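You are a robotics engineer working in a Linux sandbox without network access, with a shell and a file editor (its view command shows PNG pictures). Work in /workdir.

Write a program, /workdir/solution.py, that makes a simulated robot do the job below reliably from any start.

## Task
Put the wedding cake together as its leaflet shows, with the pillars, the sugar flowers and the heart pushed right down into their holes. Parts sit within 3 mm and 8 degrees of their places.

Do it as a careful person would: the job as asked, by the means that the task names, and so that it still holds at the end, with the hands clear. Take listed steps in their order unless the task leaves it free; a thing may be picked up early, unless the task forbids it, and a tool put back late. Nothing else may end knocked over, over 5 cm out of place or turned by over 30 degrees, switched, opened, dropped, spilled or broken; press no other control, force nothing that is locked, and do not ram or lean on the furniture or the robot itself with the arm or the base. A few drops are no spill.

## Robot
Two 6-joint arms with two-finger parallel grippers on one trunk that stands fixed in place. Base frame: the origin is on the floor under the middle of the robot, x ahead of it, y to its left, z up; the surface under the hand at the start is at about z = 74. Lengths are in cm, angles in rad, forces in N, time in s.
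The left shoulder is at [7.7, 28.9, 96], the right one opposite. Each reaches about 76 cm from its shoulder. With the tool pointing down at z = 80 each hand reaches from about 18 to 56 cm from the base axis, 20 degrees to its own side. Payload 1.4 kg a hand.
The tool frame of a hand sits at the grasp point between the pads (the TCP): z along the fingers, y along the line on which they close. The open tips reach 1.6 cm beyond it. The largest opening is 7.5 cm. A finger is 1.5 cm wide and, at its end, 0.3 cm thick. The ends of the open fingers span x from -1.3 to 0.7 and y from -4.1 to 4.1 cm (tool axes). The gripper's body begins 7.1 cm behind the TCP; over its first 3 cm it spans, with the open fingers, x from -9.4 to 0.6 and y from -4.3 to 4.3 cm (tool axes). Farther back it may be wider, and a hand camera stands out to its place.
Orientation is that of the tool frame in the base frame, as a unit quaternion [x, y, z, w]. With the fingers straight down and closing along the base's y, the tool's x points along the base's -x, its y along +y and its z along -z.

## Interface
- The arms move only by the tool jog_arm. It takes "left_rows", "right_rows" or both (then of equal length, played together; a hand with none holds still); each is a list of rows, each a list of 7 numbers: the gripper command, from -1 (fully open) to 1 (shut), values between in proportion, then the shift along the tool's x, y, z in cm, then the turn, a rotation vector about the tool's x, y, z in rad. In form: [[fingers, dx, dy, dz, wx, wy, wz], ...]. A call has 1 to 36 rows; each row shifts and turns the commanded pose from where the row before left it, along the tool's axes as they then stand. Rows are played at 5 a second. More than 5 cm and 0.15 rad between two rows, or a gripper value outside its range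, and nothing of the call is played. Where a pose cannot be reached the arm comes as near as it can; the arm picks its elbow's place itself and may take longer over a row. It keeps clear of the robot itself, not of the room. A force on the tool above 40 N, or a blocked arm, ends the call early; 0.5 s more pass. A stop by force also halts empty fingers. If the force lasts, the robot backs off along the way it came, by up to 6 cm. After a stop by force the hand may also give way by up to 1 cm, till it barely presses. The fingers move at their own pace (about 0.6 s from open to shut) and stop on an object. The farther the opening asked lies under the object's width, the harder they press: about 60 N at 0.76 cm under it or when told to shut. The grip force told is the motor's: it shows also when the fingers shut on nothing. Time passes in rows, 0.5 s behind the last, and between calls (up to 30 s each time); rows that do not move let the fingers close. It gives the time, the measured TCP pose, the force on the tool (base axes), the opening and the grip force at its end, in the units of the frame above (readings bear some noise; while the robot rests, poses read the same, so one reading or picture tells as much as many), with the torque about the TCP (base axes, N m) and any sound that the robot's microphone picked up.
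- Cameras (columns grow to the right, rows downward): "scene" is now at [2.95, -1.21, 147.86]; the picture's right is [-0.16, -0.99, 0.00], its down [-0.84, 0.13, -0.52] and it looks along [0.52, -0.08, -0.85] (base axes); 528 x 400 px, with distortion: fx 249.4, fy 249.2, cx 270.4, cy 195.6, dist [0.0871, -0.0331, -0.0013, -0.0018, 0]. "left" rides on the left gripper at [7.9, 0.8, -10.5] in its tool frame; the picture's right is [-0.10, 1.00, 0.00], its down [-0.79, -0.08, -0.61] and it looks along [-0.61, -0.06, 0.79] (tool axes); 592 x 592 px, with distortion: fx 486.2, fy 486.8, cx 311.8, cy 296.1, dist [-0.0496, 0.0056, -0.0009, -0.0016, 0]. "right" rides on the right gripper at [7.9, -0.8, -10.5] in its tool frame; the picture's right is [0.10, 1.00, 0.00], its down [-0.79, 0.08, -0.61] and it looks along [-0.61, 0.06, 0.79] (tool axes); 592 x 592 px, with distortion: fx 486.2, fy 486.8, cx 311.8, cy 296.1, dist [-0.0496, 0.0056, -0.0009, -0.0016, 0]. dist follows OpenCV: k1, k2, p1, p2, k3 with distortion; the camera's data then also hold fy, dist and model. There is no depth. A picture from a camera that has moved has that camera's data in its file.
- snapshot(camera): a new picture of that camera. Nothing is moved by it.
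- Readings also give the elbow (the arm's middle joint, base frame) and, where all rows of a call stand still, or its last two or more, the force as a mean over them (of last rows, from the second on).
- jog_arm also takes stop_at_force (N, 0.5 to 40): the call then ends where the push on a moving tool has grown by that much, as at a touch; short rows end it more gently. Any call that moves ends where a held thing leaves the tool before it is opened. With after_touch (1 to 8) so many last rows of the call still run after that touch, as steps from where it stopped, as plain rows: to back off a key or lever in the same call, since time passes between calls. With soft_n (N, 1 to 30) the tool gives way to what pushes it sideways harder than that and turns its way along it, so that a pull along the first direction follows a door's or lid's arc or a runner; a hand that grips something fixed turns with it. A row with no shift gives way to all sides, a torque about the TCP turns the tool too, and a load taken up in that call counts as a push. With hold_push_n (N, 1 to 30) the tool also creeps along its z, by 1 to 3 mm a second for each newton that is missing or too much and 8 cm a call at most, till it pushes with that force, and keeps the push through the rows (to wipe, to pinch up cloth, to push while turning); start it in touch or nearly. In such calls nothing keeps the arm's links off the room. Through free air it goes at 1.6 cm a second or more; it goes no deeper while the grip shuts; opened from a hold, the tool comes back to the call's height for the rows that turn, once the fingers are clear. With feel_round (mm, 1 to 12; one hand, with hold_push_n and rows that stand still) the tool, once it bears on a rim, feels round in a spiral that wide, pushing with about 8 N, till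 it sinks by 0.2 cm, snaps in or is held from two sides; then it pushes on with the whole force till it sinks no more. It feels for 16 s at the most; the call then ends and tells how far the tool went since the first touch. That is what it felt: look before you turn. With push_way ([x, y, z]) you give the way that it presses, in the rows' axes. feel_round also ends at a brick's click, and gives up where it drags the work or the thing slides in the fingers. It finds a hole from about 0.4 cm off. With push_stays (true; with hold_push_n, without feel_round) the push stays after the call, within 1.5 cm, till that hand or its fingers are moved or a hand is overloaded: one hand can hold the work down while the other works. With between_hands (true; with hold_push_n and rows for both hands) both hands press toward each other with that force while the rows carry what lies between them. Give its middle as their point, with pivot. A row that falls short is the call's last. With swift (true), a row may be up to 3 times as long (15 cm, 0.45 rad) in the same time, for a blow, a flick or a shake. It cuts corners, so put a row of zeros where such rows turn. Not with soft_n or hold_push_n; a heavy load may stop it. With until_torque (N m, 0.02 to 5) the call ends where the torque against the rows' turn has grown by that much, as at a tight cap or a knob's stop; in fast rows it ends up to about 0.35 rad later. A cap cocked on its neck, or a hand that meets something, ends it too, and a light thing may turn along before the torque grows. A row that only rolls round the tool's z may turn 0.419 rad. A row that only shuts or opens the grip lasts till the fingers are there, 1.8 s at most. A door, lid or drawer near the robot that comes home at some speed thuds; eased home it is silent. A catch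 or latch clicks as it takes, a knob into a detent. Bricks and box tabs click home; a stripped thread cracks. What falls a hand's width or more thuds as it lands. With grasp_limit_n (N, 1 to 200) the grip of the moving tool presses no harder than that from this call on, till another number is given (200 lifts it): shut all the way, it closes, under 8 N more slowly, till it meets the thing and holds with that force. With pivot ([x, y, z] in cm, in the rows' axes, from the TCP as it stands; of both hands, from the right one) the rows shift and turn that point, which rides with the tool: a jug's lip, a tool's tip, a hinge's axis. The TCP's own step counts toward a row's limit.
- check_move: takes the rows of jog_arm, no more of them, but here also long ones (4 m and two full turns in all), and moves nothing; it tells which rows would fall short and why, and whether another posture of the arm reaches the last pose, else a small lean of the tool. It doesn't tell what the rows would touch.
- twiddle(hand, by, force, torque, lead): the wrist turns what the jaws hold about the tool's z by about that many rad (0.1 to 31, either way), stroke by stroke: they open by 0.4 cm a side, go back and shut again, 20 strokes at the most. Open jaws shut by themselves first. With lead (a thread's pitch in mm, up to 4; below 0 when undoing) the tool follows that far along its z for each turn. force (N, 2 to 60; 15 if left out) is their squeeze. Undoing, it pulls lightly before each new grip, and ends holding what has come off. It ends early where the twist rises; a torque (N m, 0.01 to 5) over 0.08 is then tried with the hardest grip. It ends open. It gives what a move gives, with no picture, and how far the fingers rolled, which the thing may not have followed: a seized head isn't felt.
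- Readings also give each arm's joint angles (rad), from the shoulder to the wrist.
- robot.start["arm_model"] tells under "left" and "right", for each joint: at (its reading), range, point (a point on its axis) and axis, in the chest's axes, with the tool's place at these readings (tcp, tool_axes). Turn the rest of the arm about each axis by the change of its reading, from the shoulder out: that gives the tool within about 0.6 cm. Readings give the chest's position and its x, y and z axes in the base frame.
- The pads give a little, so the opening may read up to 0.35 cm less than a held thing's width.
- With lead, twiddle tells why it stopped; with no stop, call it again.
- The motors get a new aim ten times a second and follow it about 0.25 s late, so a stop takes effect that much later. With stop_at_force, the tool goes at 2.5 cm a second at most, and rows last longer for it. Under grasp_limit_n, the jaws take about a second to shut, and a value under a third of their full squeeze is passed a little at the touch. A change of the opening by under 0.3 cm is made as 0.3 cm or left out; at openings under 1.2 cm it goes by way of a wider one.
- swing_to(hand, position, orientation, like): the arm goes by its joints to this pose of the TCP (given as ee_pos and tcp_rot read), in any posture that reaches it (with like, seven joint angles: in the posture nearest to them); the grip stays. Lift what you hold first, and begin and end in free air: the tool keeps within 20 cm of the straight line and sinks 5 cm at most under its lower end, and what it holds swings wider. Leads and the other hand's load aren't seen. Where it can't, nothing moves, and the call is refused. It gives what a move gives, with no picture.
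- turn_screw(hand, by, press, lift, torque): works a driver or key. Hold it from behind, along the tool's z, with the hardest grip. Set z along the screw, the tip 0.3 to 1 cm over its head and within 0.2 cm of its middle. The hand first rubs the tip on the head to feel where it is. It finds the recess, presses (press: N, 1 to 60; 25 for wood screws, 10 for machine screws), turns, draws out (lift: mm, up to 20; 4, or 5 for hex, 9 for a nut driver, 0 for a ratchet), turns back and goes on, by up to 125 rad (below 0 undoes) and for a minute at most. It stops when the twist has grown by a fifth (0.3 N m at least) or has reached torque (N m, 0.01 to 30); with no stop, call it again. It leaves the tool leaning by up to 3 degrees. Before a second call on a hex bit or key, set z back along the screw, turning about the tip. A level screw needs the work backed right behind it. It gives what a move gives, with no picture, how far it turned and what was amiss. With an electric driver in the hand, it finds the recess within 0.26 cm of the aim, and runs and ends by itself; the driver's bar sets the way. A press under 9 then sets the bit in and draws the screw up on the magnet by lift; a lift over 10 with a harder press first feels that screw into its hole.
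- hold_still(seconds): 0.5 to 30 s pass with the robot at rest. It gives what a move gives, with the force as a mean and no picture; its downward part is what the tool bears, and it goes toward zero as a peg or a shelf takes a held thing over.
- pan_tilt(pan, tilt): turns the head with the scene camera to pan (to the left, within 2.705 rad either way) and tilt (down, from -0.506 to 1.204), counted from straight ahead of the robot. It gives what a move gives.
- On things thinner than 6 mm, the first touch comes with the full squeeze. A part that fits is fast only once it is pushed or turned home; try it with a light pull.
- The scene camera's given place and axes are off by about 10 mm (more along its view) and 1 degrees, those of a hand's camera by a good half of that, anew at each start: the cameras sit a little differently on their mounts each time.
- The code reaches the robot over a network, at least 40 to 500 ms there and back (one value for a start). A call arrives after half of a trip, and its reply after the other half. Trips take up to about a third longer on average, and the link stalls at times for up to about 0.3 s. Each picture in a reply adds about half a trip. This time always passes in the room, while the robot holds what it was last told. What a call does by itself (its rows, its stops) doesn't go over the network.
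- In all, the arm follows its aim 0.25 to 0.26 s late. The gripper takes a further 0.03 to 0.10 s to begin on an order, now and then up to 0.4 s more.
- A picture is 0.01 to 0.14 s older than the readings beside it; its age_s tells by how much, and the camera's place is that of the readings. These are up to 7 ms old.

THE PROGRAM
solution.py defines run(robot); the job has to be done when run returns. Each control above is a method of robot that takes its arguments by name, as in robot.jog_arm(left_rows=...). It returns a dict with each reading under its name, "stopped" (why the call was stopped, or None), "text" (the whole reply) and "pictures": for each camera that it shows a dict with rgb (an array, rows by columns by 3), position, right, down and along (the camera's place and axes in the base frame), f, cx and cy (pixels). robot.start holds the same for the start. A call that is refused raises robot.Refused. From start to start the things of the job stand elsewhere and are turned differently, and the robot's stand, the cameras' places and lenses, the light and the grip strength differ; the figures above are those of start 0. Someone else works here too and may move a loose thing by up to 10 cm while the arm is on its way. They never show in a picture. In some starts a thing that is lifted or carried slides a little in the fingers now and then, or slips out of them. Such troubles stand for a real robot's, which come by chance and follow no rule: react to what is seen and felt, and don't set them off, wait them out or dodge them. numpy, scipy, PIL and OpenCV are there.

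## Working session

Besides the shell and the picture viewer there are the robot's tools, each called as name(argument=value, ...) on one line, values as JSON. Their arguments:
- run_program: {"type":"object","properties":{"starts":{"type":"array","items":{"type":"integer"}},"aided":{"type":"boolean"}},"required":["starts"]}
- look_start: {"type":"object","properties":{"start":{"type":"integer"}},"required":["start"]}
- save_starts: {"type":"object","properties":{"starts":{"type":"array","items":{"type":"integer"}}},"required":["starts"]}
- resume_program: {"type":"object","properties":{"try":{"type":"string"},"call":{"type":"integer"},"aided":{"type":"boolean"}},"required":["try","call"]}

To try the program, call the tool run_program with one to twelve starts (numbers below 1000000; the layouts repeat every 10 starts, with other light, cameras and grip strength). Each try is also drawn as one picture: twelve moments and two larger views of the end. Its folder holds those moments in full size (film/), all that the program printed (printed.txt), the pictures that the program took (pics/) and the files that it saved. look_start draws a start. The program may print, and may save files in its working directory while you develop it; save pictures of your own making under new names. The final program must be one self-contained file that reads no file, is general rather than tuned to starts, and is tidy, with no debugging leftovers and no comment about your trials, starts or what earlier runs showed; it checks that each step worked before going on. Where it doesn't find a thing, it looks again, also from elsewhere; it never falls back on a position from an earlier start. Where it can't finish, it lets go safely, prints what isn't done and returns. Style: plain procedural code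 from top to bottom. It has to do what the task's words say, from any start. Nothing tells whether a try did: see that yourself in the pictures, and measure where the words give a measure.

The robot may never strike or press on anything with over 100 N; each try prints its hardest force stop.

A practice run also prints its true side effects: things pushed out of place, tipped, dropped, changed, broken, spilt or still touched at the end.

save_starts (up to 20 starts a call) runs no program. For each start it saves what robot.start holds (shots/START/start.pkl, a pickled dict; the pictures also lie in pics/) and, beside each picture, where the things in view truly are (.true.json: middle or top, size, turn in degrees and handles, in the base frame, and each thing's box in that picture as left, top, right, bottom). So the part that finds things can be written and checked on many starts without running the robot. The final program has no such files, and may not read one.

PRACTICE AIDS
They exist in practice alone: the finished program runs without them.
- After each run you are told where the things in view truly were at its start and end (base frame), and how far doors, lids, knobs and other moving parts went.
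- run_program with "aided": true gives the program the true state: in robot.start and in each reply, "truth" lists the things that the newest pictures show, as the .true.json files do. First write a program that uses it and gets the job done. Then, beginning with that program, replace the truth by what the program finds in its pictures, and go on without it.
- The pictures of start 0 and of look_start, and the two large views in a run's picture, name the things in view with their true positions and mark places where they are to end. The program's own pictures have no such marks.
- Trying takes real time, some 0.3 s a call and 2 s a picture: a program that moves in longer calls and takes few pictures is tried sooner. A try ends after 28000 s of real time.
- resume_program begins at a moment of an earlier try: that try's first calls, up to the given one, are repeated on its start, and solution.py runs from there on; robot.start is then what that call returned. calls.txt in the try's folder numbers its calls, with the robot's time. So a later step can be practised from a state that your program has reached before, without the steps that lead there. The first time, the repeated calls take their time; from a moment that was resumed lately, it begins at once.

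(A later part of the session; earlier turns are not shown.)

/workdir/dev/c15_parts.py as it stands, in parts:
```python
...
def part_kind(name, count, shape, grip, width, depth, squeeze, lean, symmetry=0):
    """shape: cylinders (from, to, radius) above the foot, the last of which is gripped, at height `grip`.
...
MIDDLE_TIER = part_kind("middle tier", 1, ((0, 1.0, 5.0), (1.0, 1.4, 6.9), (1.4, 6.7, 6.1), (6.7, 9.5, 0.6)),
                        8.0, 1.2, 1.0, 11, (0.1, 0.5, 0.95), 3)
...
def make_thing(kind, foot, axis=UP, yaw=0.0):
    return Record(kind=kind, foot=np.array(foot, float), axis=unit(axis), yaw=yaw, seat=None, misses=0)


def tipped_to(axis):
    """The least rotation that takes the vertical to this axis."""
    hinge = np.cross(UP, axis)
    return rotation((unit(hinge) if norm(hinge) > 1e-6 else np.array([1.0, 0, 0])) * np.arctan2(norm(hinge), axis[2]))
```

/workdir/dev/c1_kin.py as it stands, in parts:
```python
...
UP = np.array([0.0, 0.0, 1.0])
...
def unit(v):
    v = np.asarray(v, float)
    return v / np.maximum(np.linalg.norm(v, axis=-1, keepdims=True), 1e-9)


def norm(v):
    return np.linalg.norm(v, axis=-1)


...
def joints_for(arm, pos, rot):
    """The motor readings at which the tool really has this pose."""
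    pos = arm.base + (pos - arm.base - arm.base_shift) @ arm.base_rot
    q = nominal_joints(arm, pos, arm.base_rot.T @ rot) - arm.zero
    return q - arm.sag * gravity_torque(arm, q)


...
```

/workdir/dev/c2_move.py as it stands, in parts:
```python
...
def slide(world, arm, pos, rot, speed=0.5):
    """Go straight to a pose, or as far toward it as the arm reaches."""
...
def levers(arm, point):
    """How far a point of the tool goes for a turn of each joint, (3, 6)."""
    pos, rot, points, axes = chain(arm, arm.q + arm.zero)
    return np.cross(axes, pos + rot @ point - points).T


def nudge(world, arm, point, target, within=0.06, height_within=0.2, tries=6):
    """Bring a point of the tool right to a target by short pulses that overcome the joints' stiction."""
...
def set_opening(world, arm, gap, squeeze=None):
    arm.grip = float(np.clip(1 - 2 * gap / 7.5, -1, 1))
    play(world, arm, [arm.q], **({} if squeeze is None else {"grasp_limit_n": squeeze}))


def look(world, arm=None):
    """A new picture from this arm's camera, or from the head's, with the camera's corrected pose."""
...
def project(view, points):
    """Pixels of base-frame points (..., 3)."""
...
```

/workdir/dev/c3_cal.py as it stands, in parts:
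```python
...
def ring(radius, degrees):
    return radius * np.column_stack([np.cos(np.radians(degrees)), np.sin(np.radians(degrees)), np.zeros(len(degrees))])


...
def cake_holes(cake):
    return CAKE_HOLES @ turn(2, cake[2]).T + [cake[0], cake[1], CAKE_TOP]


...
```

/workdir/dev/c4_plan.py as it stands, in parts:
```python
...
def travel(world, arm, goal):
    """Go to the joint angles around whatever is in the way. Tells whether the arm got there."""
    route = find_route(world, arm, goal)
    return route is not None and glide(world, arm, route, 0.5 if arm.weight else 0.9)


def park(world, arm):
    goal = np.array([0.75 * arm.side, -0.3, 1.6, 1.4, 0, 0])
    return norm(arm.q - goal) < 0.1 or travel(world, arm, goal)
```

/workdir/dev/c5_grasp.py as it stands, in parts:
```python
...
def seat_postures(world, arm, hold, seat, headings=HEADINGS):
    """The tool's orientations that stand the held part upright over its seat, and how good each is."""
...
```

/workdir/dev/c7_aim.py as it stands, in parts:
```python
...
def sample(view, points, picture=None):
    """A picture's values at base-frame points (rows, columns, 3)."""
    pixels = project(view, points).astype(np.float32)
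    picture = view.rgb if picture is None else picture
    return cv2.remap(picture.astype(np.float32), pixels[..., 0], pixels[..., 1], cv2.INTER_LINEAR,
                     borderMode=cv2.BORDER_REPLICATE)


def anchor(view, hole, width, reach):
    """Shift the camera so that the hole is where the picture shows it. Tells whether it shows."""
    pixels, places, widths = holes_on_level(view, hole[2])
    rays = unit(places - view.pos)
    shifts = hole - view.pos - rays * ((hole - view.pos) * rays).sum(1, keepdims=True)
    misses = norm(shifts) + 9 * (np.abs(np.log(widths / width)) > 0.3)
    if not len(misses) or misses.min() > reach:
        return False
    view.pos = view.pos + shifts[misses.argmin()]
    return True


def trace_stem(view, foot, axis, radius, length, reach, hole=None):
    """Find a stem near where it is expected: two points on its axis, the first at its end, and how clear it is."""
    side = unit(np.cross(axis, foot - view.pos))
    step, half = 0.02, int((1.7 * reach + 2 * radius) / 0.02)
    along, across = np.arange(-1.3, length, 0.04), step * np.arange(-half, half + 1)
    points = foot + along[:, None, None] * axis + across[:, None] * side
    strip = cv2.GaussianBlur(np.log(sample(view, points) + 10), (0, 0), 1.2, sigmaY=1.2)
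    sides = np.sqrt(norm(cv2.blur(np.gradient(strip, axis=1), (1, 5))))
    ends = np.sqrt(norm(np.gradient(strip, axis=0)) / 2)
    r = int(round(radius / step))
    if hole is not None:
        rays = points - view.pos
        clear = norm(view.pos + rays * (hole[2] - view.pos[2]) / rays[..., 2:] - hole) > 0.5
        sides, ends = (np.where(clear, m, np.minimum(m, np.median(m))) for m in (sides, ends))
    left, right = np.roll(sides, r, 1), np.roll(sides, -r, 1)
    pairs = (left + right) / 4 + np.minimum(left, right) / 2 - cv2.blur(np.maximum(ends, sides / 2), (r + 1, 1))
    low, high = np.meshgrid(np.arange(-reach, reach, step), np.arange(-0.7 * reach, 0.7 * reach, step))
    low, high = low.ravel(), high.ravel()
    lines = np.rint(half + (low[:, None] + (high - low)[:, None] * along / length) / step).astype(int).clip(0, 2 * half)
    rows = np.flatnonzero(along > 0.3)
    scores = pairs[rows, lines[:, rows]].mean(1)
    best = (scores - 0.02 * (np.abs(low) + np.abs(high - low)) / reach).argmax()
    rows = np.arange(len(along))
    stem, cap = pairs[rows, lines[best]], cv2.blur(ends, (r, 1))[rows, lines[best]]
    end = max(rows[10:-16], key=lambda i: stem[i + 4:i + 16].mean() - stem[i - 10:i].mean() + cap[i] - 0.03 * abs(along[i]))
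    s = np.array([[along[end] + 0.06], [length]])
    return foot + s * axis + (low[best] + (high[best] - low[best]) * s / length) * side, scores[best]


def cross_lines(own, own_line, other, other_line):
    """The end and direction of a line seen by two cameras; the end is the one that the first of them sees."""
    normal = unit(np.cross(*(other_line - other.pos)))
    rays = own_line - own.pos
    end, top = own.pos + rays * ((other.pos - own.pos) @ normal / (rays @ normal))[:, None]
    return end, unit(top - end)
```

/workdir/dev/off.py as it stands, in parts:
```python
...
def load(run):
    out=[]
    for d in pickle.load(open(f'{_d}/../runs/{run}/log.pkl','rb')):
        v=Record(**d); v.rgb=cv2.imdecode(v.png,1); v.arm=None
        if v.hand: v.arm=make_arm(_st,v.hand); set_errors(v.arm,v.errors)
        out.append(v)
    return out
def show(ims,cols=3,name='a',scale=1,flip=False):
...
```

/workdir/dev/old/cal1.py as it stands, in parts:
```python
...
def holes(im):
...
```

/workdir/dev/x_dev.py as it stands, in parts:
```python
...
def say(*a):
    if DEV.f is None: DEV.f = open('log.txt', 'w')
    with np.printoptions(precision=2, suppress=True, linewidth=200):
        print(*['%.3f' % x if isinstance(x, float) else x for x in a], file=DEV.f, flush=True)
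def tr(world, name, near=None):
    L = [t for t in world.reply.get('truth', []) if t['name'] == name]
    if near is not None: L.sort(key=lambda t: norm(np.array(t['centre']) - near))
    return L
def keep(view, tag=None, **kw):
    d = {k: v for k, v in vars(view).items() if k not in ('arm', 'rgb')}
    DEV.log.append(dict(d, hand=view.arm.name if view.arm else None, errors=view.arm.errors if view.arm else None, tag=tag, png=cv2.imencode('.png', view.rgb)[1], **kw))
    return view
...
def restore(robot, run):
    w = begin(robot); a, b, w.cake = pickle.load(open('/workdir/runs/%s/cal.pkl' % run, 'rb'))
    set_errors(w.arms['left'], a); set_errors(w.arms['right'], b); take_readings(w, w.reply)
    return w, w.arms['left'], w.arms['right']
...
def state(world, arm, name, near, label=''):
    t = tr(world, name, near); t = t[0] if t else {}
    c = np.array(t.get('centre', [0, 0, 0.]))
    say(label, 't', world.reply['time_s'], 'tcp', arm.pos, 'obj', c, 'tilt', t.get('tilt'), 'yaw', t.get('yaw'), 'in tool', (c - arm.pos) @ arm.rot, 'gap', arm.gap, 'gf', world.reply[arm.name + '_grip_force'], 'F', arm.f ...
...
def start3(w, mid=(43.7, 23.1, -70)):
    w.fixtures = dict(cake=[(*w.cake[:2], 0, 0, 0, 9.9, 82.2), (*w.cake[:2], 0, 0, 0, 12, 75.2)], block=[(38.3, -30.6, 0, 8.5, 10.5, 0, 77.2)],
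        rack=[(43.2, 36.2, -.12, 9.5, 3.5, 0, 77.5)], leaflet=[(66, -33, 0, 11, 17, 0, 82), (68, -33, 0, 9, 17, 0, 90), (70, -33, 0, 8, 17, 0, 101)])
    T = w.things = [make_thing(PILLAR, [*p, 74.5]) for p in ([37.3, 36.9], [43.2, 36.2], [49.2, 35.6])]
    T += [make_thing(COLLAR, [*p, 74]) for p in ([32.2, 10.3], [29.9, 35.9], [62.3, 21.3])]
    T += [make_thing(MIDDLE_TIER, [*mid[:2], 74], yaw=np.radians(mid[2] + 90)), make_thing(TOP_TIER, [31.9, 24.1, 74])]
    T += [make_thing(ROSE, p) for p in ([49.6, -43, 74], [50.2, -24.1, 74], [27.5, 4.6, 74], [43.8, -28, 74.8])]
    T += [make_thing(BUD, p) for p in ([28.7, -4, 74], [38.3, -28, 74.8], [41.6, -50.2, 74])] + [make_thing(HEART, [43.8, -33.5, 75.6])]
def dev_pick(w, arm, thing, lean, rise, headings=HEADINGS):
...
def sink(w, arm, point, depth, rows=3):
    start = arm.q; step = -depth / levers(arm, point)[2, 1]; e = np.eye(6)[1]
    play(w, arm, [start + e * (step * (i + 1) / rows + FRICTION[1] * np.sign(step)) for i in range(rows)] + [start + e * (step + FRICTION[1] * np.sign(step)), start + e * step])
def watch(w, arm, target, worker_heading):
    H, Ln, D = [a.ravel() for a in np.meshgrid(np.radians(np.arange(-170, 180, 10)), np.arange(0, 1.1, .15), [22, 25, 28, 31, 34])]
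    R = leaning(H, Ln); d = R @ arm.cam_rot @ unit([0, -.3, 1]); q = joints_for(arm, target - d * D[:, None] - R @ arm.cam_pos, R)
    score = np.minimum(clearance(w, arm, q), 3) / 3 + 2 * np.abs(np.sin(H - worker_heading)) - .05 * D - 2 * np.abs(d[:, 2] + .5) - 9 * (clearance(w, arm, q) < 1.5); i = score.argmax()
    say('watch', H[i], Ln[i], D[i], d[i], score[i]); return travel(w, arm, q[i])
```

View /workdir/v/a.png

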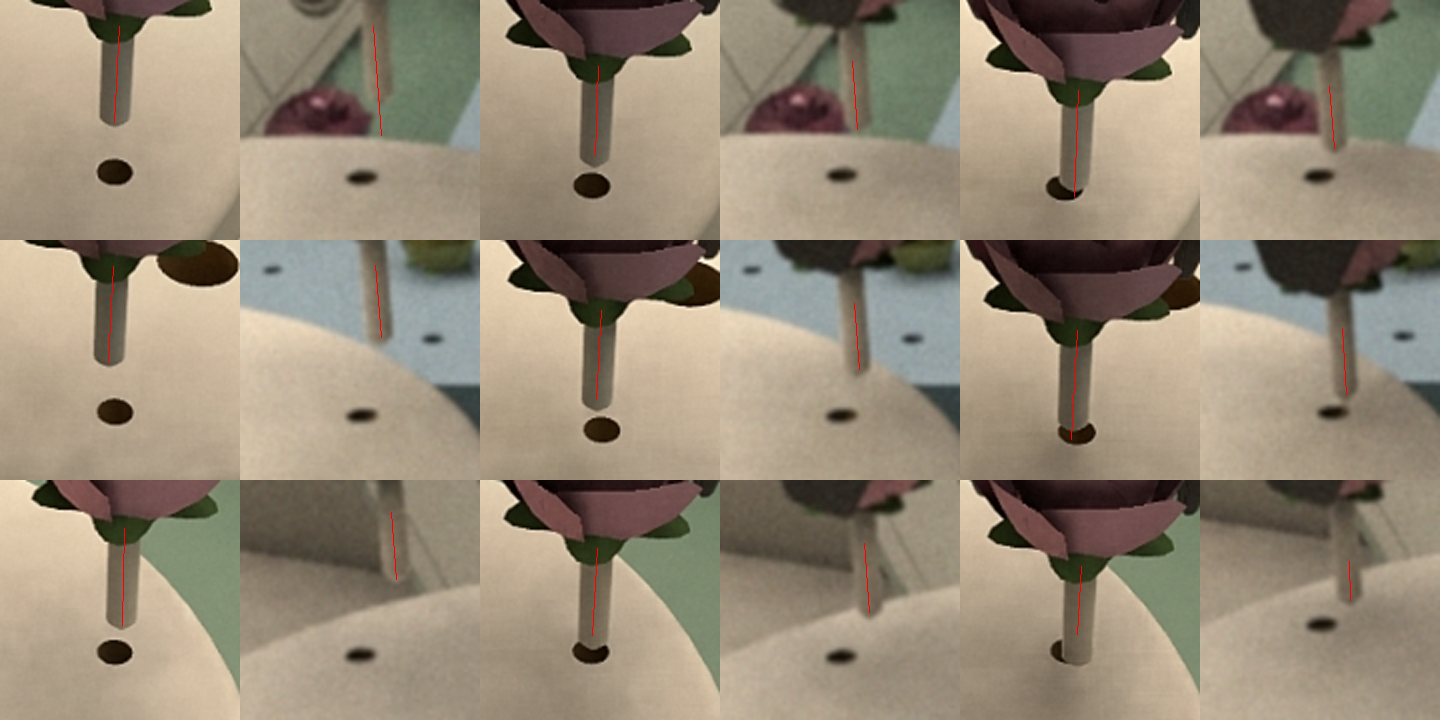

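```bash
cd /workdir; python3 - <<'E'
s=open('dev/c7_aim.py').read()
i=s.index('def anchor'); j=s.index('def trace_stem')
s=s[:i]+'''def find_hole(view, hole, width, reach):
    """Where, on its level, a dark round hole shows near the place where it is expected; None if it doesn't."""
    step = width / 30
    reach *= norm(hole - view.pos) / max(view.pos[2] - hole[2], 1.0)
    span = step * np.arange(-int(reach / step) - 26, int(reach / step) + 27)
    points = hole + np.stack([*np.meshgrid(span, span), np.zeros((len(span), len(span)))], -1)
    grey = np.log(sample(view, points).mean(2) + 10)
    radius = np.hypot(*np.mgrid[-24:25, -24:25])
    inside, outside = (np.float32(m / m.sum()) for m in (radius < 15, (radius > 15) & (radius < 23)))
    contrast = cv2.filter2D(grey, -1, outside - inside)
    rays = unit(points - view.pos)
    aside = norm(np.cross(rays, hole - view.pos)) * norm(hole - view.pos) / max(view.pos[2] - hole[2], 1.0) / reach
    best = np.unravel_index(np.where(aside < 1, contrast * (1 - 0.3 * aside ** 2), 0).argmax(), grey.shape)
    if contrast[best] < 0.25:
        return None
    weight = np.maximum(contrast - 0.8 * contrast[best], 0) * (norm(points - points[best]) < width / 2)
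    return (points * weight[..., None]).sum((0, 1)) / weight.sum()


def anchor(view, hole, width, reach):
    """Shift the camera so that the hole is where the picture shows it. Tells whether it shows."""
    seen = find_hole(view, hole, width, reach)
    if seen is not None:
        ray = unit(seen - view.pos)
        view.pos = view.pos + hole - seen - ray * ((hole - seen) @ ray)
    return seen is not None


'''+s[j:]
s=s.replace('''    if hole is not None:
        rays = points - view.pos
        clear = norm(view.pos + rays * (hole[2] - view.pos[2]) / rays[..., 2:] - hole) > 0.5
        sides, ends = (np.where(clear, m, np.minimum(m, np.median(m))) for m in (sides, ends))
''','''    if hole is not None:
        rays = points - view.pos
        clear = norm(view.pos + rays * (hole[2] - view.pos[2]) / rays[..., 2:] - hole) > 0.5
        sides, ends = (np.where(clear, m, np.minimum(m, np.median(m))) for m in (sides, ends))
''')
open('dev/c7_aim.py','w').write(s)
E
dev/o <<'E'
V=load('025_start3')[1:]
for a,b in zip(V[::2],V[1::2]):
    foot=a.tool_pos+a.tool_rot@a.tip; axis=a.tool_rot@a.axis; p0=a.pos.copy(),b.pos.copy()
    ok=anchor(a,a.hole,.6,1),anchor(b,a.hole,.6,1); foot=foot+a.pos-p0[0]; t=time.time()
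    la,sa=trace_stem(a,foot,axis,.25,1.4,.6,a.hole); lb,sb=trace_stem(b,foot,axis,.25,1.4,1.,a.hole)
    e,d=cross_lines(a,la,b,lb)
    print(ok,a.pos-p0[0],b.pos-p0[1],'%.3f %.3f'%(sa,sb),e-a.hole,'incam',(e-a.pos)@a.tool_rot+a.arm.cam_pos,d@a.tool_rot,'%.2f'%(time.time()-t))
E
cat > dev/e19.py <<'E'
def measure(w, A, B, hole, end=True):
    a, b = look(w, A), look(w, B); keep(a, 'm', hole=hole, tip=A.load.foot, axis=A.load.axis); keep(b, 'm')
    foot, axis = a.tool_pos + a.tool_rot @ A.load.foot, a.tool_rot @ A.load.axis
    ok = anchor(a, hole, .6, 1), anchor(b, hole, .6, 1)
    la, sa = trace_stem(a, foot, axis, .25, 1.4, .7, hole); lb, sb = trace_stem(b, foot, axis, .25, 1.4, 1., hole)
    e, d = cross_lines(a, la, b, lb)
    if not end: e = e + d * ((foot - e) @ d)
    return e, d, (ok, round(float(sa), 2), round(float(sb), 2))
def run(robot):
    w, L, R = restore(robot, '006_start3'); start3(w); holes = cake_holes(w.cake); name = 'sugar rose'
    thing = w.things[11]; rng = np.random.default_rng(0)
    dev_pick(w, R, thing, .45, 5); state(w, R, name, R.pos, 'lifted')
    for hole, head in ((holes[4], .5), (holes[3], .3), (holes[5], .6)):
        rots, score = seat_postures(w, R, R.load, hole, np.array([head])); rot = rots[0]; tip = R.load.foot
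        assert travel(w, R, joints_for(R, hole - rot @ tip + 3 * UP, rot)); say(watch(w, L, hole + UP, head))
        for off in (0, .1, .15, .2, .25, 0):
            ang = rng.uniform(0, 6.3); off = off * np.array([np.cos(ang), np.sin(ang), 0])
            rot = tipped_to(R.rot @ R.load.axis).T @ R.rot
            slide(w, R, hole - rot @ R.load.foot + 1.2 * UP, rot)
            for k in range(5):
                e, d, info = measure(w, R, L, hole); R.load.foot = (e - R.pos) @ R.rot; R.load.axis = d @ R.rot
                lv = levers(R, R.load.foot)[:, 1]; goal = hole + off + lv / lv[2] * (e - hole)[2]
                say('   m', k, e - hole, 'miss', e - goal, 'axis', d, 'foot', R.load.foot, info)
                if norm(e - goal) < .06 and .7 < e[2] - hole[2] < 1.5: break
                nudge(w, R, R.load.foot, hole + off + lv / lv[2] * np.clip((e - hole)[2], .9, 1.3), .04, .25, 3)
            q0 = R.q; sink(w, R, R.load.foot, e[2] - hole[2] + .7, 4); tip = R.pos + R.rot @ R.load.foot - hole
            say('PECK off', off, 'aim', e - goal + off, round(norm(e - goal + off), 2), 'tip', tip, 'IN' if tip[2] < -.3 else 'out', (R.q - q0) * 1000, R.force); keep(look(w, R), 'down'); keep(look(w, L), 'down')
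            sink(w, R, R.load.foot, tip[2] - 1.1, 3)
        slide(w, R, R.pos + 3 * UP, rot); park(w, L)
E
./mk dev/e19.py
```

```text
(True, True) [0.08 0.1  0.13] [ 0.08  0.17 -0.27] 0.332 0.141 [-0.38 -0.18  1.45] incam [ 2.01 -0.01  3.89] [-0.44 -0.   -0.9 ] 0.02
(True, True) [0.13 0.03 0.14] [ 0.08  0.17 -0.27] 0.322 0.130 [-0.28 -0.21  0.84] incam [ 1.97 -0.02  3.91] [-0.43  0.01 -0.9 ] 0.02
(True, True) [ 0.22 -0.09  0.15] [ 0.08  0.17 -0.26] 0.301 0.148 [-0.21 -0.35  0.65] incam [ 1.89 -0.01  3.65] [-0.44  0.01 -0.9 ] 0.01
(True, True) [0.09 0.16 0.15] [ 0.2   0.05 -0.05] 0.372 0.185 [-0.47 -0.02  1.47] incam [ 2.03 -0.01  3.84] [-0.45  0.   -0.89] 0.01
(True, True) [0.1  0.19 0.17] [ 0.2   0.05 -0.04] 0.352 0.186 [-0.38 -0.02  0.85] incam [ 1.99 -0.01  3.86] [-0.44 -0.   -0.9 ] 0.02
(True, True) [0.15 0.11 0.2 ] [ 0.2   0.05 -0.05] 0.343 0.198 [-0.28 -0.02  0.55] incam [ 1.91 -0.01  3.75] [-0.44  0.   -0.9 ] 0.02
(True, True) [-0.09 -0.21 -0.22] [-0.07  0.25 -0.5 ] 0.272 0.180 [-0.57 -0.57  1.32] incam [ 2.08 -0.05  3.72] [-0.44  0.03 -0.9 ] 0.01
(True, True) [ 0.02 -0.07 -0.03] [-0.07  0.24 -0.5 ] 0.287 0.098 [-0.48 -0.4   0.94] incam [ 1.95 -0.02  3.6 ] [-0.45  0.   -0.89] 0.02
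(True, True) [ 0.08 -0.15 -0.04] [-0.07  0.24 -0.49] 0.262 0.115 [-0.38 -0.54  0.9 ] incam [ 1.83 -0.02  3.21] [-0.35 -0.01 -0.94] 0.02
```

resume_program(try="runs/012_start3", call=62, aided=true)

```text
start 3: the program ran to its end; ended at 445 s after 421 calls; force stops 0; side effects: cake rose6 is still touched; picture: runs/026_start3/film.png
truly, at the start (base frame, cm): bottom cake tier middle [45.5, -5.0, 78.1], turned -90.0 degrees; middle cake tier middle [50.0, 17.9, 78.7], turned -71.0 degrees; top cake tier middle [31.9, 24.1, 76.6], turned -147.0 degrees; cake pillar middle [37.3, 36.9, 80.7], turned -97.0 degrees; pillar collar middle [62.3, 21.3, 74.8], turned -114.0 degrees; cake pillar middle [43.2, 36.2, 80.7], turned -97.0 degrees; pillar collar middle [32.2, 10.3, 74.8], turned 9.0 degrees; cake pillar middle [49.2, 35.6, 80.7], turned -97.0 degrees; pillar collar middle [29.9, 35.9, 74.8], turned 8.0 degrees; sugar rose middle [49.6, -43.0, 76.2], turned 149.0 degrees; sugar rose middle [50.2, -24.1, 76.2], turned -104.0 degrees; sugar rose middle [28.6, -50.0, 75.0], turned -96.0 degrees; sugar rose middle [27.5, 4.6, 76.2], turned -7.0 degrees; sugar rose middle [32.9, -42.2, 76.1], turned 58.0 degrees; sugar rose middle [43.8, -28.0, 77.0], turned -90.0 degrees; sugar rosebud middle [28.7, -4.0, 76.1], turned -23.0 degrees
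truly, at the end (base frame, cm): bottom cake tier middle [45.5, -5.0, 78.1], turned -90.0 degrees; middle cake tier middle [43.7, 23.1, 78.7], turned -70.0 degrees; top cake tier middle [31.9, 24.1, 76.6], turned -147.0 degrees; cake pillar middle [37.3, 36.9, 80.7], turned -97.0 degrees; pillar collar middle [62.3, 21.3, 74.8], turned -114.0 degrees; cake pillar middle [43.2, 36.2, 80.7], turned -97.0 degrees; pillar collar middle [32.2, 10.3, 74.8], turned 9.0 degrees; cake pillar middle [49.2, 35.6, 80.7], turned -97.0 degrees; pillar collar middle [29.9, 35.9, 74.8], turned 8.0 degrees; sugar rose middle [49.6, -43.0, 76.2], turned 149.0 degrees; sugar rose middle [50.2, -24.1, 76.2], turned -104.0 degrees; sugar rose middle [27.5, 4.6, 76.2], turned -7.0 degrees; sugar rose middle [52.4, -9.0, 87.4], turned -55.0 degrees; sugar rosebud middle [28.7, -4.0, 76.1], turned -23.0 degrees; sugar rosebud middle [41.6, -50.2, 76.0], turned -54.0 degrees; sugar rosebud middle [38.3, -28.0, 76.8], turned -52.0 degrees
```

```bash
cd /workdir; grep -v '^   m' runs/026_start3/log.txt | cut -c1-200 | tail -24; grep '^   m' runs/026_start3/log.txt | head -24| cut -c1-200; grep -c '^   m' runs/026_start3/log.txt
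```

```text
watch -1.222 0.750 28 [ 0.28 -0.85 -0.44] 1.329
True
PECK off [-0. -0.  0.] aim [-0.02 -0.01  0.  ] 0.030 tip [-0.1  -0.01 -0.56] IN [ 0.32 48.15 -1.27 -3.39 -1.14  1.09] [ 1.  -1.1  0.3]
PECK off [-0.01  0.1   0.  ] aim [0.03 0.05 0.  ] 0.060 tip [-0.11 -0.   -0.46] IN [-0.25 39.59  3.27 -3.22  1.08 -0.24] [-1.6 -0.1  1.3]
PECK off [0.15 0.04 0.  ] aim [0.14 0.03 0.  ] 0.140 tip [-0.04 -0.05 -0.48] IN [-0.76 43.69  0.24  1.21 -2.83 -1.62] [-1.2 -1.5 -0.7]
PECK off [0.2  0.02 0.  ] aim [0.13 0.05 0.  ] 0.140 tip [ 0.02 -0.05 -0.38] IN [ 0.65 29.65  1.29  0.18  0.59  1.21] [-3.1 -1.6  0.9]
PECK off [ 0.1  -0.23  0.  ] aim [0.17 0.01 0.  ] 0.170 tip [ 0.12 -0.18 -0.21] out [ 2.26 28.83 -2.43 -1.01  3.93 -0.19] [-1.9 -1.   1.4]
PECK off [ 0. -0.  0.] aim [0.08 0.1  0.  ] 0.130 tip [-0.19 -0.06 -0.64] IN [ 1.1  39.99  0.   -6.83  0.18 -0.63] [-1.7 -0.6 -0.4]
watch -1.222 0.750 31 [ 0.28 -0.85 -0.44] 1.323
True
PECK off [-0. -0.  0.] aim [-0.03 -0.05  0.  ] 0.050 tip [-0.15 -0.14 -0.6 ] IN [-0.5  54.03 -0.54 -2.64 -0.99  0.64] [-2.4 -0.9  0.8]
PECK off [-0.01 -0.1   0.  ] aim [-0.06 -0.13  0.  ] 0.140 tip [-0.15 -0.17 -0.59] IN [ 0.27 42.48  2.1  -7.81 -1.28 -1.94] [-1.3 -0.2  1. ]
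PECK off [-0.14 -0.04  0.  ] aim [-0.17 -0.03  0.  ] 0.180 tip [-0.21 -0.05 -0.55] IN [ 1.23 45.17 -0.23 -6.7   1.63  0.16] [-0.8  0.1  0.1]
PECK off [ 0.18 -0.08  0.  ] aim [ 0.19 -0.1   0.  ] 0.210 tip [ 0.24 -0.04 -0.14] out [ 1.53 37.25 -2.09 -2.24  1.77 -0.14] [-1.8 -0.3  1.7]
PECK off [ 0.1  -0.23  0.  ] aim [ 0.18 -0.32  0.  ] 0.370 tip [-0.11 -0.21 -0.84] IN [ 1.76 48.64  1.94 -8.74 -0.79  0.07] [-0.4 -0.1 -0.5]
PECK off [0. 0. 0.] aim [-0.04 -0.04  0.  ] 0.060 tip [-0.28 -0.19 -0.72] IN [-0.29 49.22  0.4  -6.28 -2.46 -1.75] [-1.3 -0.5 -1.1]
watch -1.047 0.750 28 [ 0.43 -0.79 -0.44] 1.373
True
PECK off [ 0. -0.  0.] aim [-0.18 -0.09  0.  ] 0.200 tip [-0.2  -0.05 -0.3 ] out [ 0.02 32.75  1.08 -0.35  1.25  0.14] [-0.6  0.   0.4]
PECK off [0.1  0.02 0.  ] aim [ 0.13 -0.06  0.  ] 0.140 tip [ 0.18  0.05 -0.07] out [ 1.69 16.06 -2.31  3.03  2.37  1.42] [-2.4 -0.8  0.1]
PECK off [-0.02 -0.15  0.  ] aim [-0.15 -0.05  0.  ] 0.160 tip [-0.07 -0.11 -0.18] out [ 0.02 24.84  5.54 -5.52 -2.02 -0.82] [-3.3 -1.8 -0.9]
PECK off [0.09 0.18 0.  ] aim [0.05 0.26 0.  ] 0.260 tip [0.17 0.28 0.02] out [-0.49 16.65  3.48 -3.62 -2.97 -1.61] [-4.8 -2.1 -0.2]
PECK off [ 0.17 -0.19  0.  ] aim [ 0.13 -0.16  0.  ] 0.210 tip [ 0.1  -0.12 -0.07] out [ 0.07 17.86 -1.01  1.32 -2.44  0.66] [-4.1 -2.3 -0.1]
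PECK off [-0. -0.  0.] aim [-0.07  0.21  0.  ] 0.220 tip [-0.17  0.02 -0.6 ] IN [ 1.56 24.73  3.44 -1.48 -1.46 -0.18] [-1.3 -1.3 -0.1]
   m 0 [-0.49 -0.27  1.17] miss [-0.91 -0.44  0.  ] axis [ 0.01 -0.01  1.  ] foot [1.88 0.05 3.82] ((True, True), 0.41, 0.12)
   m 1 [0.42 0.18 1.43] miss [-0.07 -0.03  0.  ] axis [-0.12 -0.06  0.99] foot [1.9  0.06 3.8 ] ((True, True), 0.43, 0.11)
   m 2 [0.45 0.19 1.38] miss [-0.02 -0.01  0.  ] axis [-0.13 -0.06  0.99] foot [1.89 0.06 3.86] ((True, True), 0.42, 0.11)
   m 0 [-0.39 -0.25  1.17] miss [-0.8  -0.53  0.  ] axis [0.1  0.01 0.99] foot [ 2.15 -0.04  3.75] ((True, True), 0.35, 0.11)
   m 1 [0.47 0.38 1.28] miss [0.04 0.09 0.  ] axis [-0.04 -0.03  1.  ] foot [1.99 0.03 3.84] ((True, True), 0.33, 0.1)
   m 2 [0.56 0.19 1.19] miss [ 0.15 -0.09  0.  ] axis [-0.1  -0.11  0.99] foot [ 1.97 -0.1   3.93] ((True, True), 0.35, 0.11)
   m 3 [0.35 0.32 1.26] miss [-0.08  0.04  0.  ] axis [-0.01 -0.07  1.  ] foot [ 1.98 -0.05  3.83] ((True, True), 0.32, 0.07)
   m 4 [0.47 0.23 1.25] miss [ 0.04 -0.05  0.  ] axis [-0.02 -0.04  1.  ] foot [ 2.01 -0.11  3.85] ((True, True), 0.35, 0.1)
   m 0 [-0.37 -0.2   1.13] miss [-0.92 -0.42  0.  ] axis [0.08 0.04 1.  ] foot [ 2.12 -0.09  3.78] ((True, True), 0.32, 0.08)
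   m 1 [0.6  0.23 1.35] miss [-0.01 -0.01  0.  ] axis [0.04 0.01 1.  ] foot [ 2.03 -0.11  3.75] ((True, True), 0.34, 0.1)
   m 0 [-0.2  -0.11  0.91] miss [-0.73 -0.28  0.  ] axis [0.1  0.05 0.99] foot [ 2.03 -0.05  3.74] ((True, True), 0.33, 0.16)
   m 1 [0.5  0.29 1.08] miss [-0.08  0.1   0.  ] axis [0.09 0.03 1.  ] foot [2.04 0.03 3.71] ((True, True), 0.36, 0.12)
   m 2 [0.54 0.14 1.15] miss [-0.06 -0.06  0.  ] axis [0.13 0.09 0.99] foot [2.04 0.02 3.62] ((True, True), 0.36, 0.11)
   m 3 [0.68 0.2  1.07] miss [0.11 0.02 0.  ] axis [-0.03 -0.02  1.  ] foot [2.   0.02 3.73] ((True, True), 0.37, 0.1)
   m 4 [0.47 0.21 0.96] miss [-0.07  0.03  0.  ] axis [-0.03  0.01  1.  ] foot [2.13 0.08 3.79] ((True, True), 0.37, 0.09)
   m 0 [-0.4  -0.16  0.9 ] miss [-0.82 -0.07  0.  ] axis [0.08 0.06 1.  ] foot [2.13 0.07 3.65] ((True, True), 0.32, 0.12)
   m 1 [ 0.63 -0.16  1.01] miss [ 0.17 -0.08  0.  ] axis [0.01 0.03 1.  ] foot [ 2.02 -0.09  3.72] ((True, True), 0.35, 0.1)
   m 2 [ 0.29 -0.05  0.9 ] miss [-0.13  0.04  0.  ] axis [0.01 0.03 1.  ] foot [2.15 0.04 3.75] ((True, True), 0.37, 0.16)
   m 3 [ 0.48 -0.3   0.98] miss [ 0.03 -0.23  0.  ] axis [0.02 0.04 1.  ] foot [ 2.21 -0.12  3.67] ((True, True), 0.36, 0.14)
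   m 4 [0.52 0.16 1.  ] miss [0.07 0.24 0.  ] axis [0. 0. 1.] foot [2.03 0.07 3.73] ((True, True), 0.32, 0.11)
   m 0 [-0.18 -0.11  0.93] miss [-0.52 -0.26  0.  ] axis [0.05 0.01 1.  ] foot [2.06 0.08 3.68] ((True, True), 0.34, 0.15)
   m 1 [0.24 0.22 1.08] miss [-0.14  0.05  0.  ] axis [ 0.05 -0.01  1.  ] foot [2.05 0.16 3.61] ((True, True), 0.36, 0.17)
   m 2 [0.48 0.   1.03] miss [ 0.12 -0.16  0.  ] axis [-0.01  0.01  1.  ] foot [ 2.05 -0.02  3.69] ((True, True), 0.37, 0.12)
   m 3 [0.19 0.16 0.99] miss [-0.17  0.01  0.  ] axis [0.02 0.03 1.  ] foot [2.22 0.1  3.67] ((True, True), 0.36, 0.17)
74
```

```bash
cd /workdir; cat >> dev/x_dev.py <<'E'
def peck_test(w, A, B, name, half, target, offs, head, depth=.9, hover=.9):
    rng = np.random.default_rng(0)
    rots, score = seat_postures(w, A, A.load, target, np.atleast_1d(head)); rot = rots[score.argmax()]; head = np.atleast_1d(head)[score.argmax()]; say('seat', score.max(), head)
    assert travel(w, A, joints_for(A, target - rot @ A.load.foot + 3 * UP, rot)); say(watch(w, B, target + UP, head))
    for n, off in enumerate(offs):
        ang = rng.uniform(0, 6.3); off = off * np.array([np.cos(ang), np.sin(ang), 0])
        for k in range(5):
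            t = tr(w, name, A.pos)[0]; e = np.array(t['centre']) - half * (A.rot @ A.load.axis); A.load.foot = (e - A.pos) @ A.rot
            if n == k == 0: keep(look(w, A), 'high', target=target, foot=A.load.foot); keep(look(w, B), 'high'); slide(w, A, target - rot @ A.load.foot + 1.2 * UP, rot); continue
            lv = levers(A, A.load.foot)[:, 1]; goal = target + off + lv / lv[2] * (e - target)[2]
            if norm(e - goal) < .07 and .4 < e[2] - target[2] < 1.5: break
            nudge(w, A, A.load.foot, target + off + lv / lv[2] * hover, .04, .25, 3)
        if n == 0: keep(look(w, A), 'hover', target=target, foot=A.load.foot); keep(look(w, B), 'hover')
        sink(w, A, A.load.foot, e[2] - target[2] + depth, 4); t = tr(w, name, A.pos)[0]; tip = np.array(t['centre']) - half * UP - target
        say('PECK', name, 'aim', (e - goal + off)[:2], round(norm(e - goal + off), 2), 'tip', tip, 'tilt', t['tilt'], 'gap', A.gap, w.reply[A.name + '_grip_force'], 'IN' if tip[2] < -.35 else 'out')
        if n < len(offs) - 1: sink(w, A, A.load.foot, tip[2] - hover - .1, 3)
    keep(look(w, A), 'down'); keep(look(w, B), 'down')
    return rot
def dev_home(w, A, B, name, target, rot, depth):
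    kind = A.load.kind
    slide(w, A, target - A.rot @ A.load.foot - depth * UP, A.rot, .25); state(w, A, name, A.pos, 'pushed'); keep(look(w, A), 'pushed'); keep(look(w, B), 'pushed')
    A.load = None; set_opening(w, A, kind.width + 1); state(w, A, name, A.pos, 'open'); slide(w, A, A.pos - 4 * A.rot[:, 2], A.rot); state(w, A, name, target, 'left'); keep(look(w, A), 'left'); keep(look(w, B), 'left')
    w.things.append(make_thing(kind, target - kind.depth * UP))
E
cat > dev/e20.py <<'E'
def run(robot):
    w, L, R = restore(robot, '006_start3'); start3(w); holes = cake_holes(w.cake)
    for thing, hole in zip(w.things[:3], holes[[8, 6, 7]]): thing.foot = np.array([*hole[:2], 75.2])
    name = 'pillar collar'; collars = w.things[3:5]
    for thing, target in zip(collars, ([43.2, -1, 87.7], [50.1, -5, 87.7])):
        target = np.array(target); dev_pick(w, L, thing, .55, 5); state(w, L, name, L.pos, 'lifted')
        things = w.things; w.things = [t for t in things if norm(t.foot[:2] - target[:2]) > 1]
        rot = peck_test(w, L, R, name, .8, target, (0, .1, .15, .2, .25, .3, 0), np.arange(-1.2, 0, .2)); dev_home(w, L, R, name, target, rot, 1.5); w.things = things
E
./mk dev/e20.py; grep -n "230\.[0-9] s" runs/024_start3/calls.txt
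```

```text
165:165 230.8 s jog_arm
```

resume_program(try="runs/017_start3", call=133, aided=true)

```text
start 3: the program crashed; ended at 310 s after 98 calls; force stops 0; side effects: none; picture: runs/027_start3/film.png
truly, at the start (base frame, cm): bottom cake tier middle [45.5, -5.0, 78.1], turned -90.0 degrees; middle cake tier middle [50.0, 17.9, 78.7], turned -71.0 degrees; top cake tier middle [31.9, 24.1, 76.6], turned -147.0 degrees; cake pillar middle [37.3, 36.9, 80.7], turned -97.0 degrees; pillar collar middle [62.3, 21.3, 74.8], turned -114.0 degrees; cake pillar middle [43.2, 36.2, 80.7], turned -97.0 degrees; pillar collar middle [32.2, 10.3, 74.8], turned 9.0 degrees; cake pillar middle [49.2, 35.6, 80.7], turned -97.0 degrees; pillar collar middle [29.9, 35.9, 74.8], turned 8.0 degrees; sugar rose middle [49.6, -43.0, 76.2], turned 149.0 degrees; sugar rose middle [50.2, -24.1, 76.2], turned -104.0 degrees; sugar rose middle [28.6, -50.0, 75.0], turned -96.0 degrees; sugar rose middle [27.5, 4.6, 76.2], turned -7.0 degrees; sugar rose middle [32.9, -42.2, 76.1], turned 58.0 degrees; sugar rose middle [43.8, -28.0, 77.0], turned -90.0 degrees; sugar rosebud middle [28.7, -4.0, 76.1], turned -23.0 degrees
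truly, at the end (base frame, cm): bottom cake tier middle [45.5, -5.0, 78.1], turned -90.0 degrees; middle cake tier middle [43.7, 23.1, 78.7], turned -70.0 degrees; top cake tier middle [31.9, 24.1, 76.6], turned -147.0 degrees; cake pillar middle [43.2, -9.0, 81.4], turned -156.0 degrees; pillar collar middle [62.3, 21.3, 74.8], turned -114.0 degrees; cake pillar middle [50.1, -5.0, 81.4], turned -146.0 degrees; pillar collar middle [43.2, -0.9, 83.0], turned 21.0 degrees; cake pillar middle [43.2, -1.0, 81.4], turned -146.0 degrees; pillar collar middle [29.9, 35.9, 74.8], turned 8.0 degrees; sugar rose middle [49.6, -43.0, 76.2], turned 149.0 degrees; sugar rose middle [50.2, -24.1, 76.2], turned -104.0 degrees; sugar rose middle [28.6, -50.0, 75.0], turned -96.0 degrees; sugar rose middle [27.5, 4.6, 76.2], turned -7.0 degrees; sugar rose middle [32.9, -42.2, 76.1], turned 58.0 degrees; sugar rose middle [43.8, -28.0, 77.0], turned -90.0 degrees; sugar rosebud middle [28.7, -4.0, 76.1], turned -23.0 degrees
Traceback (most recent call last):
  File "solution.py", line 856, in run
    try: _run(robot)
         ~~~~^^^^^^^
  File "solution.py", line 851, in run
    target = np.array(target); dev_pick(w, L, thing, .55, 5); state(w, L, name, L.pos, 'lifted')
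                               ~~~~~~~~^^^^^^^^^^^^^^^^^^^^^
  File "solution.py", line 807, in dev_pick
    assert travel(w, arm, joints_for(arm, p - 5 * rot[:, 2], rot)); say('  arrive', arm.pos - p + 5 * rot[:, 2])
           ~~~~~~^^^^^^^^^^^^^^^^^^^^^^^^^^^^^^^^^^^^^^^^^^^^^^^^^
AssertionError
```

```bash
cd /workdir; cat runs/027_start3/log.txt | cut -c1-200 | sed 's/ F .*//' | grep -v arrive; dev/o <<'E'
V=load('027_start3'); ims=[]
for a,b in list(zip(V[::2],V[1::2]))[:5]:
    for v,s in ((a,130),(b,90)):
        u=project(v,V[0].target+UP*.5).astype(int).clip(s,592-s); ims.append(cv2.resize(v.rgb[u[1]-s:u[1]+s,u[0]-s:u[0]+s][::-1,::-1],(300,300),interpolation=cv2.INTER_CUBIC))
show(ims[::2]+ims[1::2],5)
E
```

```text
pick collar score 1.404 heading 5.585
  nudged [ 0.77 -0.56 -0.18]
  lifted [-0.11  0.03  4.8 ] 2.550
lifted t 201.800 tcp [31.81 10.56 80.55] obj [32.3 10.  79.6] tilt 0 yaw 8.000 in tool [-0.14 -0.12  1.19] gap 2.550 gf 25.500
seat 2.185 -0.600
watch 1.047 0.750 31 [ 0.43  0.79 -0.44] 1.315
True
PECK pillar collar aim [-0.09  0.19] 0.210 tip [ 0.   0.  -0.5] tilt 2 gap 2.550 25.600 IN
PECK pillar collar aim [ 0.1  -0.01] 0.100 tip [0.  0.1 0. ] tilt 1 gap 2.550 25.300 out
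PECK pillar collar aim [ 0.1  -0.01] 0.100 tip [0.2 0.  0. ] tilt 1 gap 2.550 25.000 out
PECK pillar collar aim [0.15 0.05] 0.160 tip [0.2 0.  0. ] tilt 1 gap 2.550 25.500 out
PECK pillar collar aim [ 0.08 -0.2 ] 0.210 tip [ 0.1 -0.2  0. ] tilt 0 gap 2.550 25.000 out
PECK pillar collar aim [ 0.21 -0.12] 0.250 tip [ 0.2 -0.2  0. ] tilt 0 gap 2.550 25.500 out
PECK pillar collar aim [-0.01  0.  ] 0.010 tip [-0.1  0.1 -0.8] tilt 2 gap 2.550 25.300 IN
pushed t 302.000 tcp [42.83 -0.61 87.95] obj [43.2 -1.  87.1] tilt 1 yaw 14.000 in tool [-0.04 -0.12  1.  ] gap 2.550 gf 25.500
open t 303.200 tcp [42.84 -0.6  87.96] obj [43.2 -0.9 83. ] tilt 0 yaw 21.000 in tool [ 2.03 -0.1   4.55] gap 3.650 gf 0.000
left t 305.000 tcp [41.36  0.48 91.08] obj [43.2 -0.9 83. ] tilt 0 yaw 21.000 in tool [ 1.95 -0.23  8.17] gap 3.650 gf 0.000
pick collar score 1.317 heading 0.698
!! 308.800 None ["left hand out of reach, approached as far as the arm can: row 13 (row 13: the arm would meet the robot's body; short by 1.1 cm and 0.017 rad)"]
```

View /workdir/v/a.png

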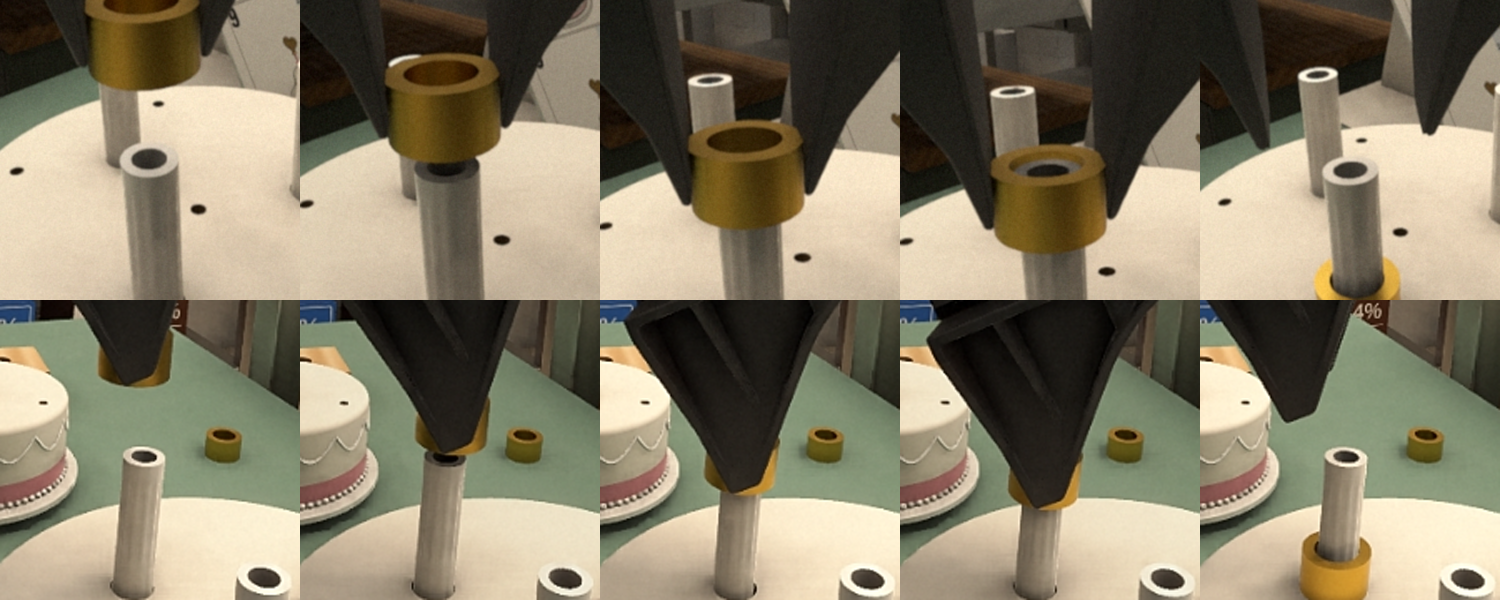

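```bash
cd /workdir; cat > dev/e21.py <<'E'
def run(robot):
    w, L, R = restore(robot, '006_start3'); start3(w); holes = cake_holes(w.cake)
    for thing, hole in zip(w.things[:3], holes[[8, 6, 7]]): thing.foot = np.array([*hole[:2], 75.2])
    w.things[6].foot = np.array([45.5, -5, 86.7]); top, bud, heart = w.things[7], w.things[13], w.things[15]
    slide(w, L, L.pos + [-5, 8, 3], L.rot)
    name = 'top cake tier'; target = np.array([45.5, -5, 96.2]); dev_pick(w, L, top, .7, 5); state(w, L, name, L.pos, 'lifted')
    mid = w.things[6]; w.things[6] = make_thing(part_kind('x', 1, MIDDLE_TIER.shape[:3], *[0] * 5), mid.foot)
    rot = peck_test(w, L, R, name, 2.6, target, (0, .1, .15, .2, .25, .3, 0), np.arange(-1.2, 0, .2)); dev_home(w, L, R, name, target, rot, 2.5); park(w, L)
    name = 'sugar rosebud'; target = np.array([45.5, -5, 93.4]) + ring(4.5, [300])[0]; dev_pick(w, R, bud, .7, 5); state(w, R, name, R.pos, 'lifted')
    rot = peck_test(w, R, L, name, 2.05, target, (0, .15, .2, 0), np.arange(-.4, 1.4, .2)); dev_home(w, R, L, name, target, rot, 2.6); park(w, L)
    name = 'heart topper'; target = np.array([45.5, -5, 98.6]); dev_pick(w, R, heart, .8, 5, np.array([0.])); state(w, R, name, R.pos, 'lifted')
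    rot = peck_test(w, R, L, name, 2.8, target, (0, .15, .2, 0), 0.); dev_home(w, R, L, name, target, rot, 1.8)
E
./mk dev/e21.py
```

```text
(no output)
```

resume_program(try="runs/024_start3", call=165, aided=true)

```text
start 3: the program crashed; ended at 543 s after 256 calls; force stops 1, the hardest at 52 N; side effects: none; picture: runs/028_start3/film.png
truly, at the start (base frame, cm): bottom cake tier middle [45.5, -5.0, 78.1], turned -90.0 degrees; middle cake tier middle [50.0, 17.9, 78.7], turned -71.0 degrees; top cake tier middle [31.9, 24.1, 76.6], turned -147.0 degrees; cake pillar middle [37.3, 36.9, 80.7], turned -97.0 degrees; pillar collar middle [62.3, 21.3, 74.8], turned -114.0 degrees; cake pillar middle [43.2, 36.2, 80.7], turned -97.0 degrees; pillar collar middle [32.2, 10.3, 74.8], turned 9.0 degrees; cake pillar middle [49.2, 35.6, 80.7], turned -97.0 degrees; pillar collar middle [29.9, 35.9, 74.8], turned 8.0 degrees; sugar rose middle [49.6, -43.0, 76.2], turned 149.0 degrees; sugar rose middle [50.2, -24.1, 76.2], turned -104.0 degrees; sugar rose middle [28.6, -50.0, 75.0], turned -96.0 degrees; sugar rose middle [27.5, 4.6, 76.2], turned -7.0 degrees; sugar rose middle [32.9, -42.2, 76.1], turned 58.0 degrees; sugar rose middle [43.8, -28.0, 77.0], turned -90.0 degrees; sugar rosebud middle [28.7, -4.0, 76.1], turned -23.0 degrees
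truly, at the end (base frame, cm): bottom cake tier middle [45.5, -5.0, 78.1], turned -90.0 degrees; middle cake tier middle [45.5, -5.0, 91.5], turned -90.0 degrees; top cake tier middle [45.5, -5.1, 95.9], turned -125.0 degrees; cake pillar middle [43.2, -9.1, 81.4], turned -155.0 degrees; pillar collar middle [62.3, 21.3, 74.8], turned -114.0 degrees; cake pillar middle [50.1, -5.1, 81.4], turned -147.0 degrees; pillar collar middle [32.2, 10.3, 74.8], turned 9.0 degrees; pillar collar middle [29.9, 35.9, 74.8], turned 8.0 degrees; sugar rose middle [49.6, -43.0, 76.2], turned 149.0 degrees; sugar rose middle [50.2, -24.1, 76.2], turned -104.0 degrees; sugar rose middle [28.6, -50.0, 75.0], turned -96.0 degrees; sugar rose middle [27.5, 4.6, 76.2], turned -7.0 degrees; sugar rose middle [32.9, -42.2, 76.1], turned 58.0 degrees; sugar rose middle [43.8, -28.0, 77.0], turned -90.0 degrees; sugar rosebud middle [28.7, -4.0, 76.1], turned -23.0 degrees; sugar rosebud middle [41.6, -50.2, 76.0], turned -54.0 degrees
Traceback (most recent call last):
  File "solution.py", line 860, in run
    try: _run(robot)
         ~~~~^^^^^^^
  File "solution.py", line 856, in run
    name = 'heart topper'; target = np.array([45.5, -5, 98.6]); dev_pick(w, R, heart, .8, 5, np.array([0.])); state(w, R, name, R.pos, 'lifted')
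                                                                ~~~~~~~~^^^^^^^^^^^^^^^^^^^^^^^^^^^^^^^^^^^^
  File "solution.py", line 807, in dev_pick
    assert travel(w, arm, joints_for(arm, p - 5 * rot[:, 2], rot)); say('  arrive', arm.pos - p + 5 * rot[:, 2])
           ~~~~~~^^^^^^^^^^^^^^^^^^^^^^^^^^^^^^^^^^^^^^^^^^^^^^^^^
AssertionError
```

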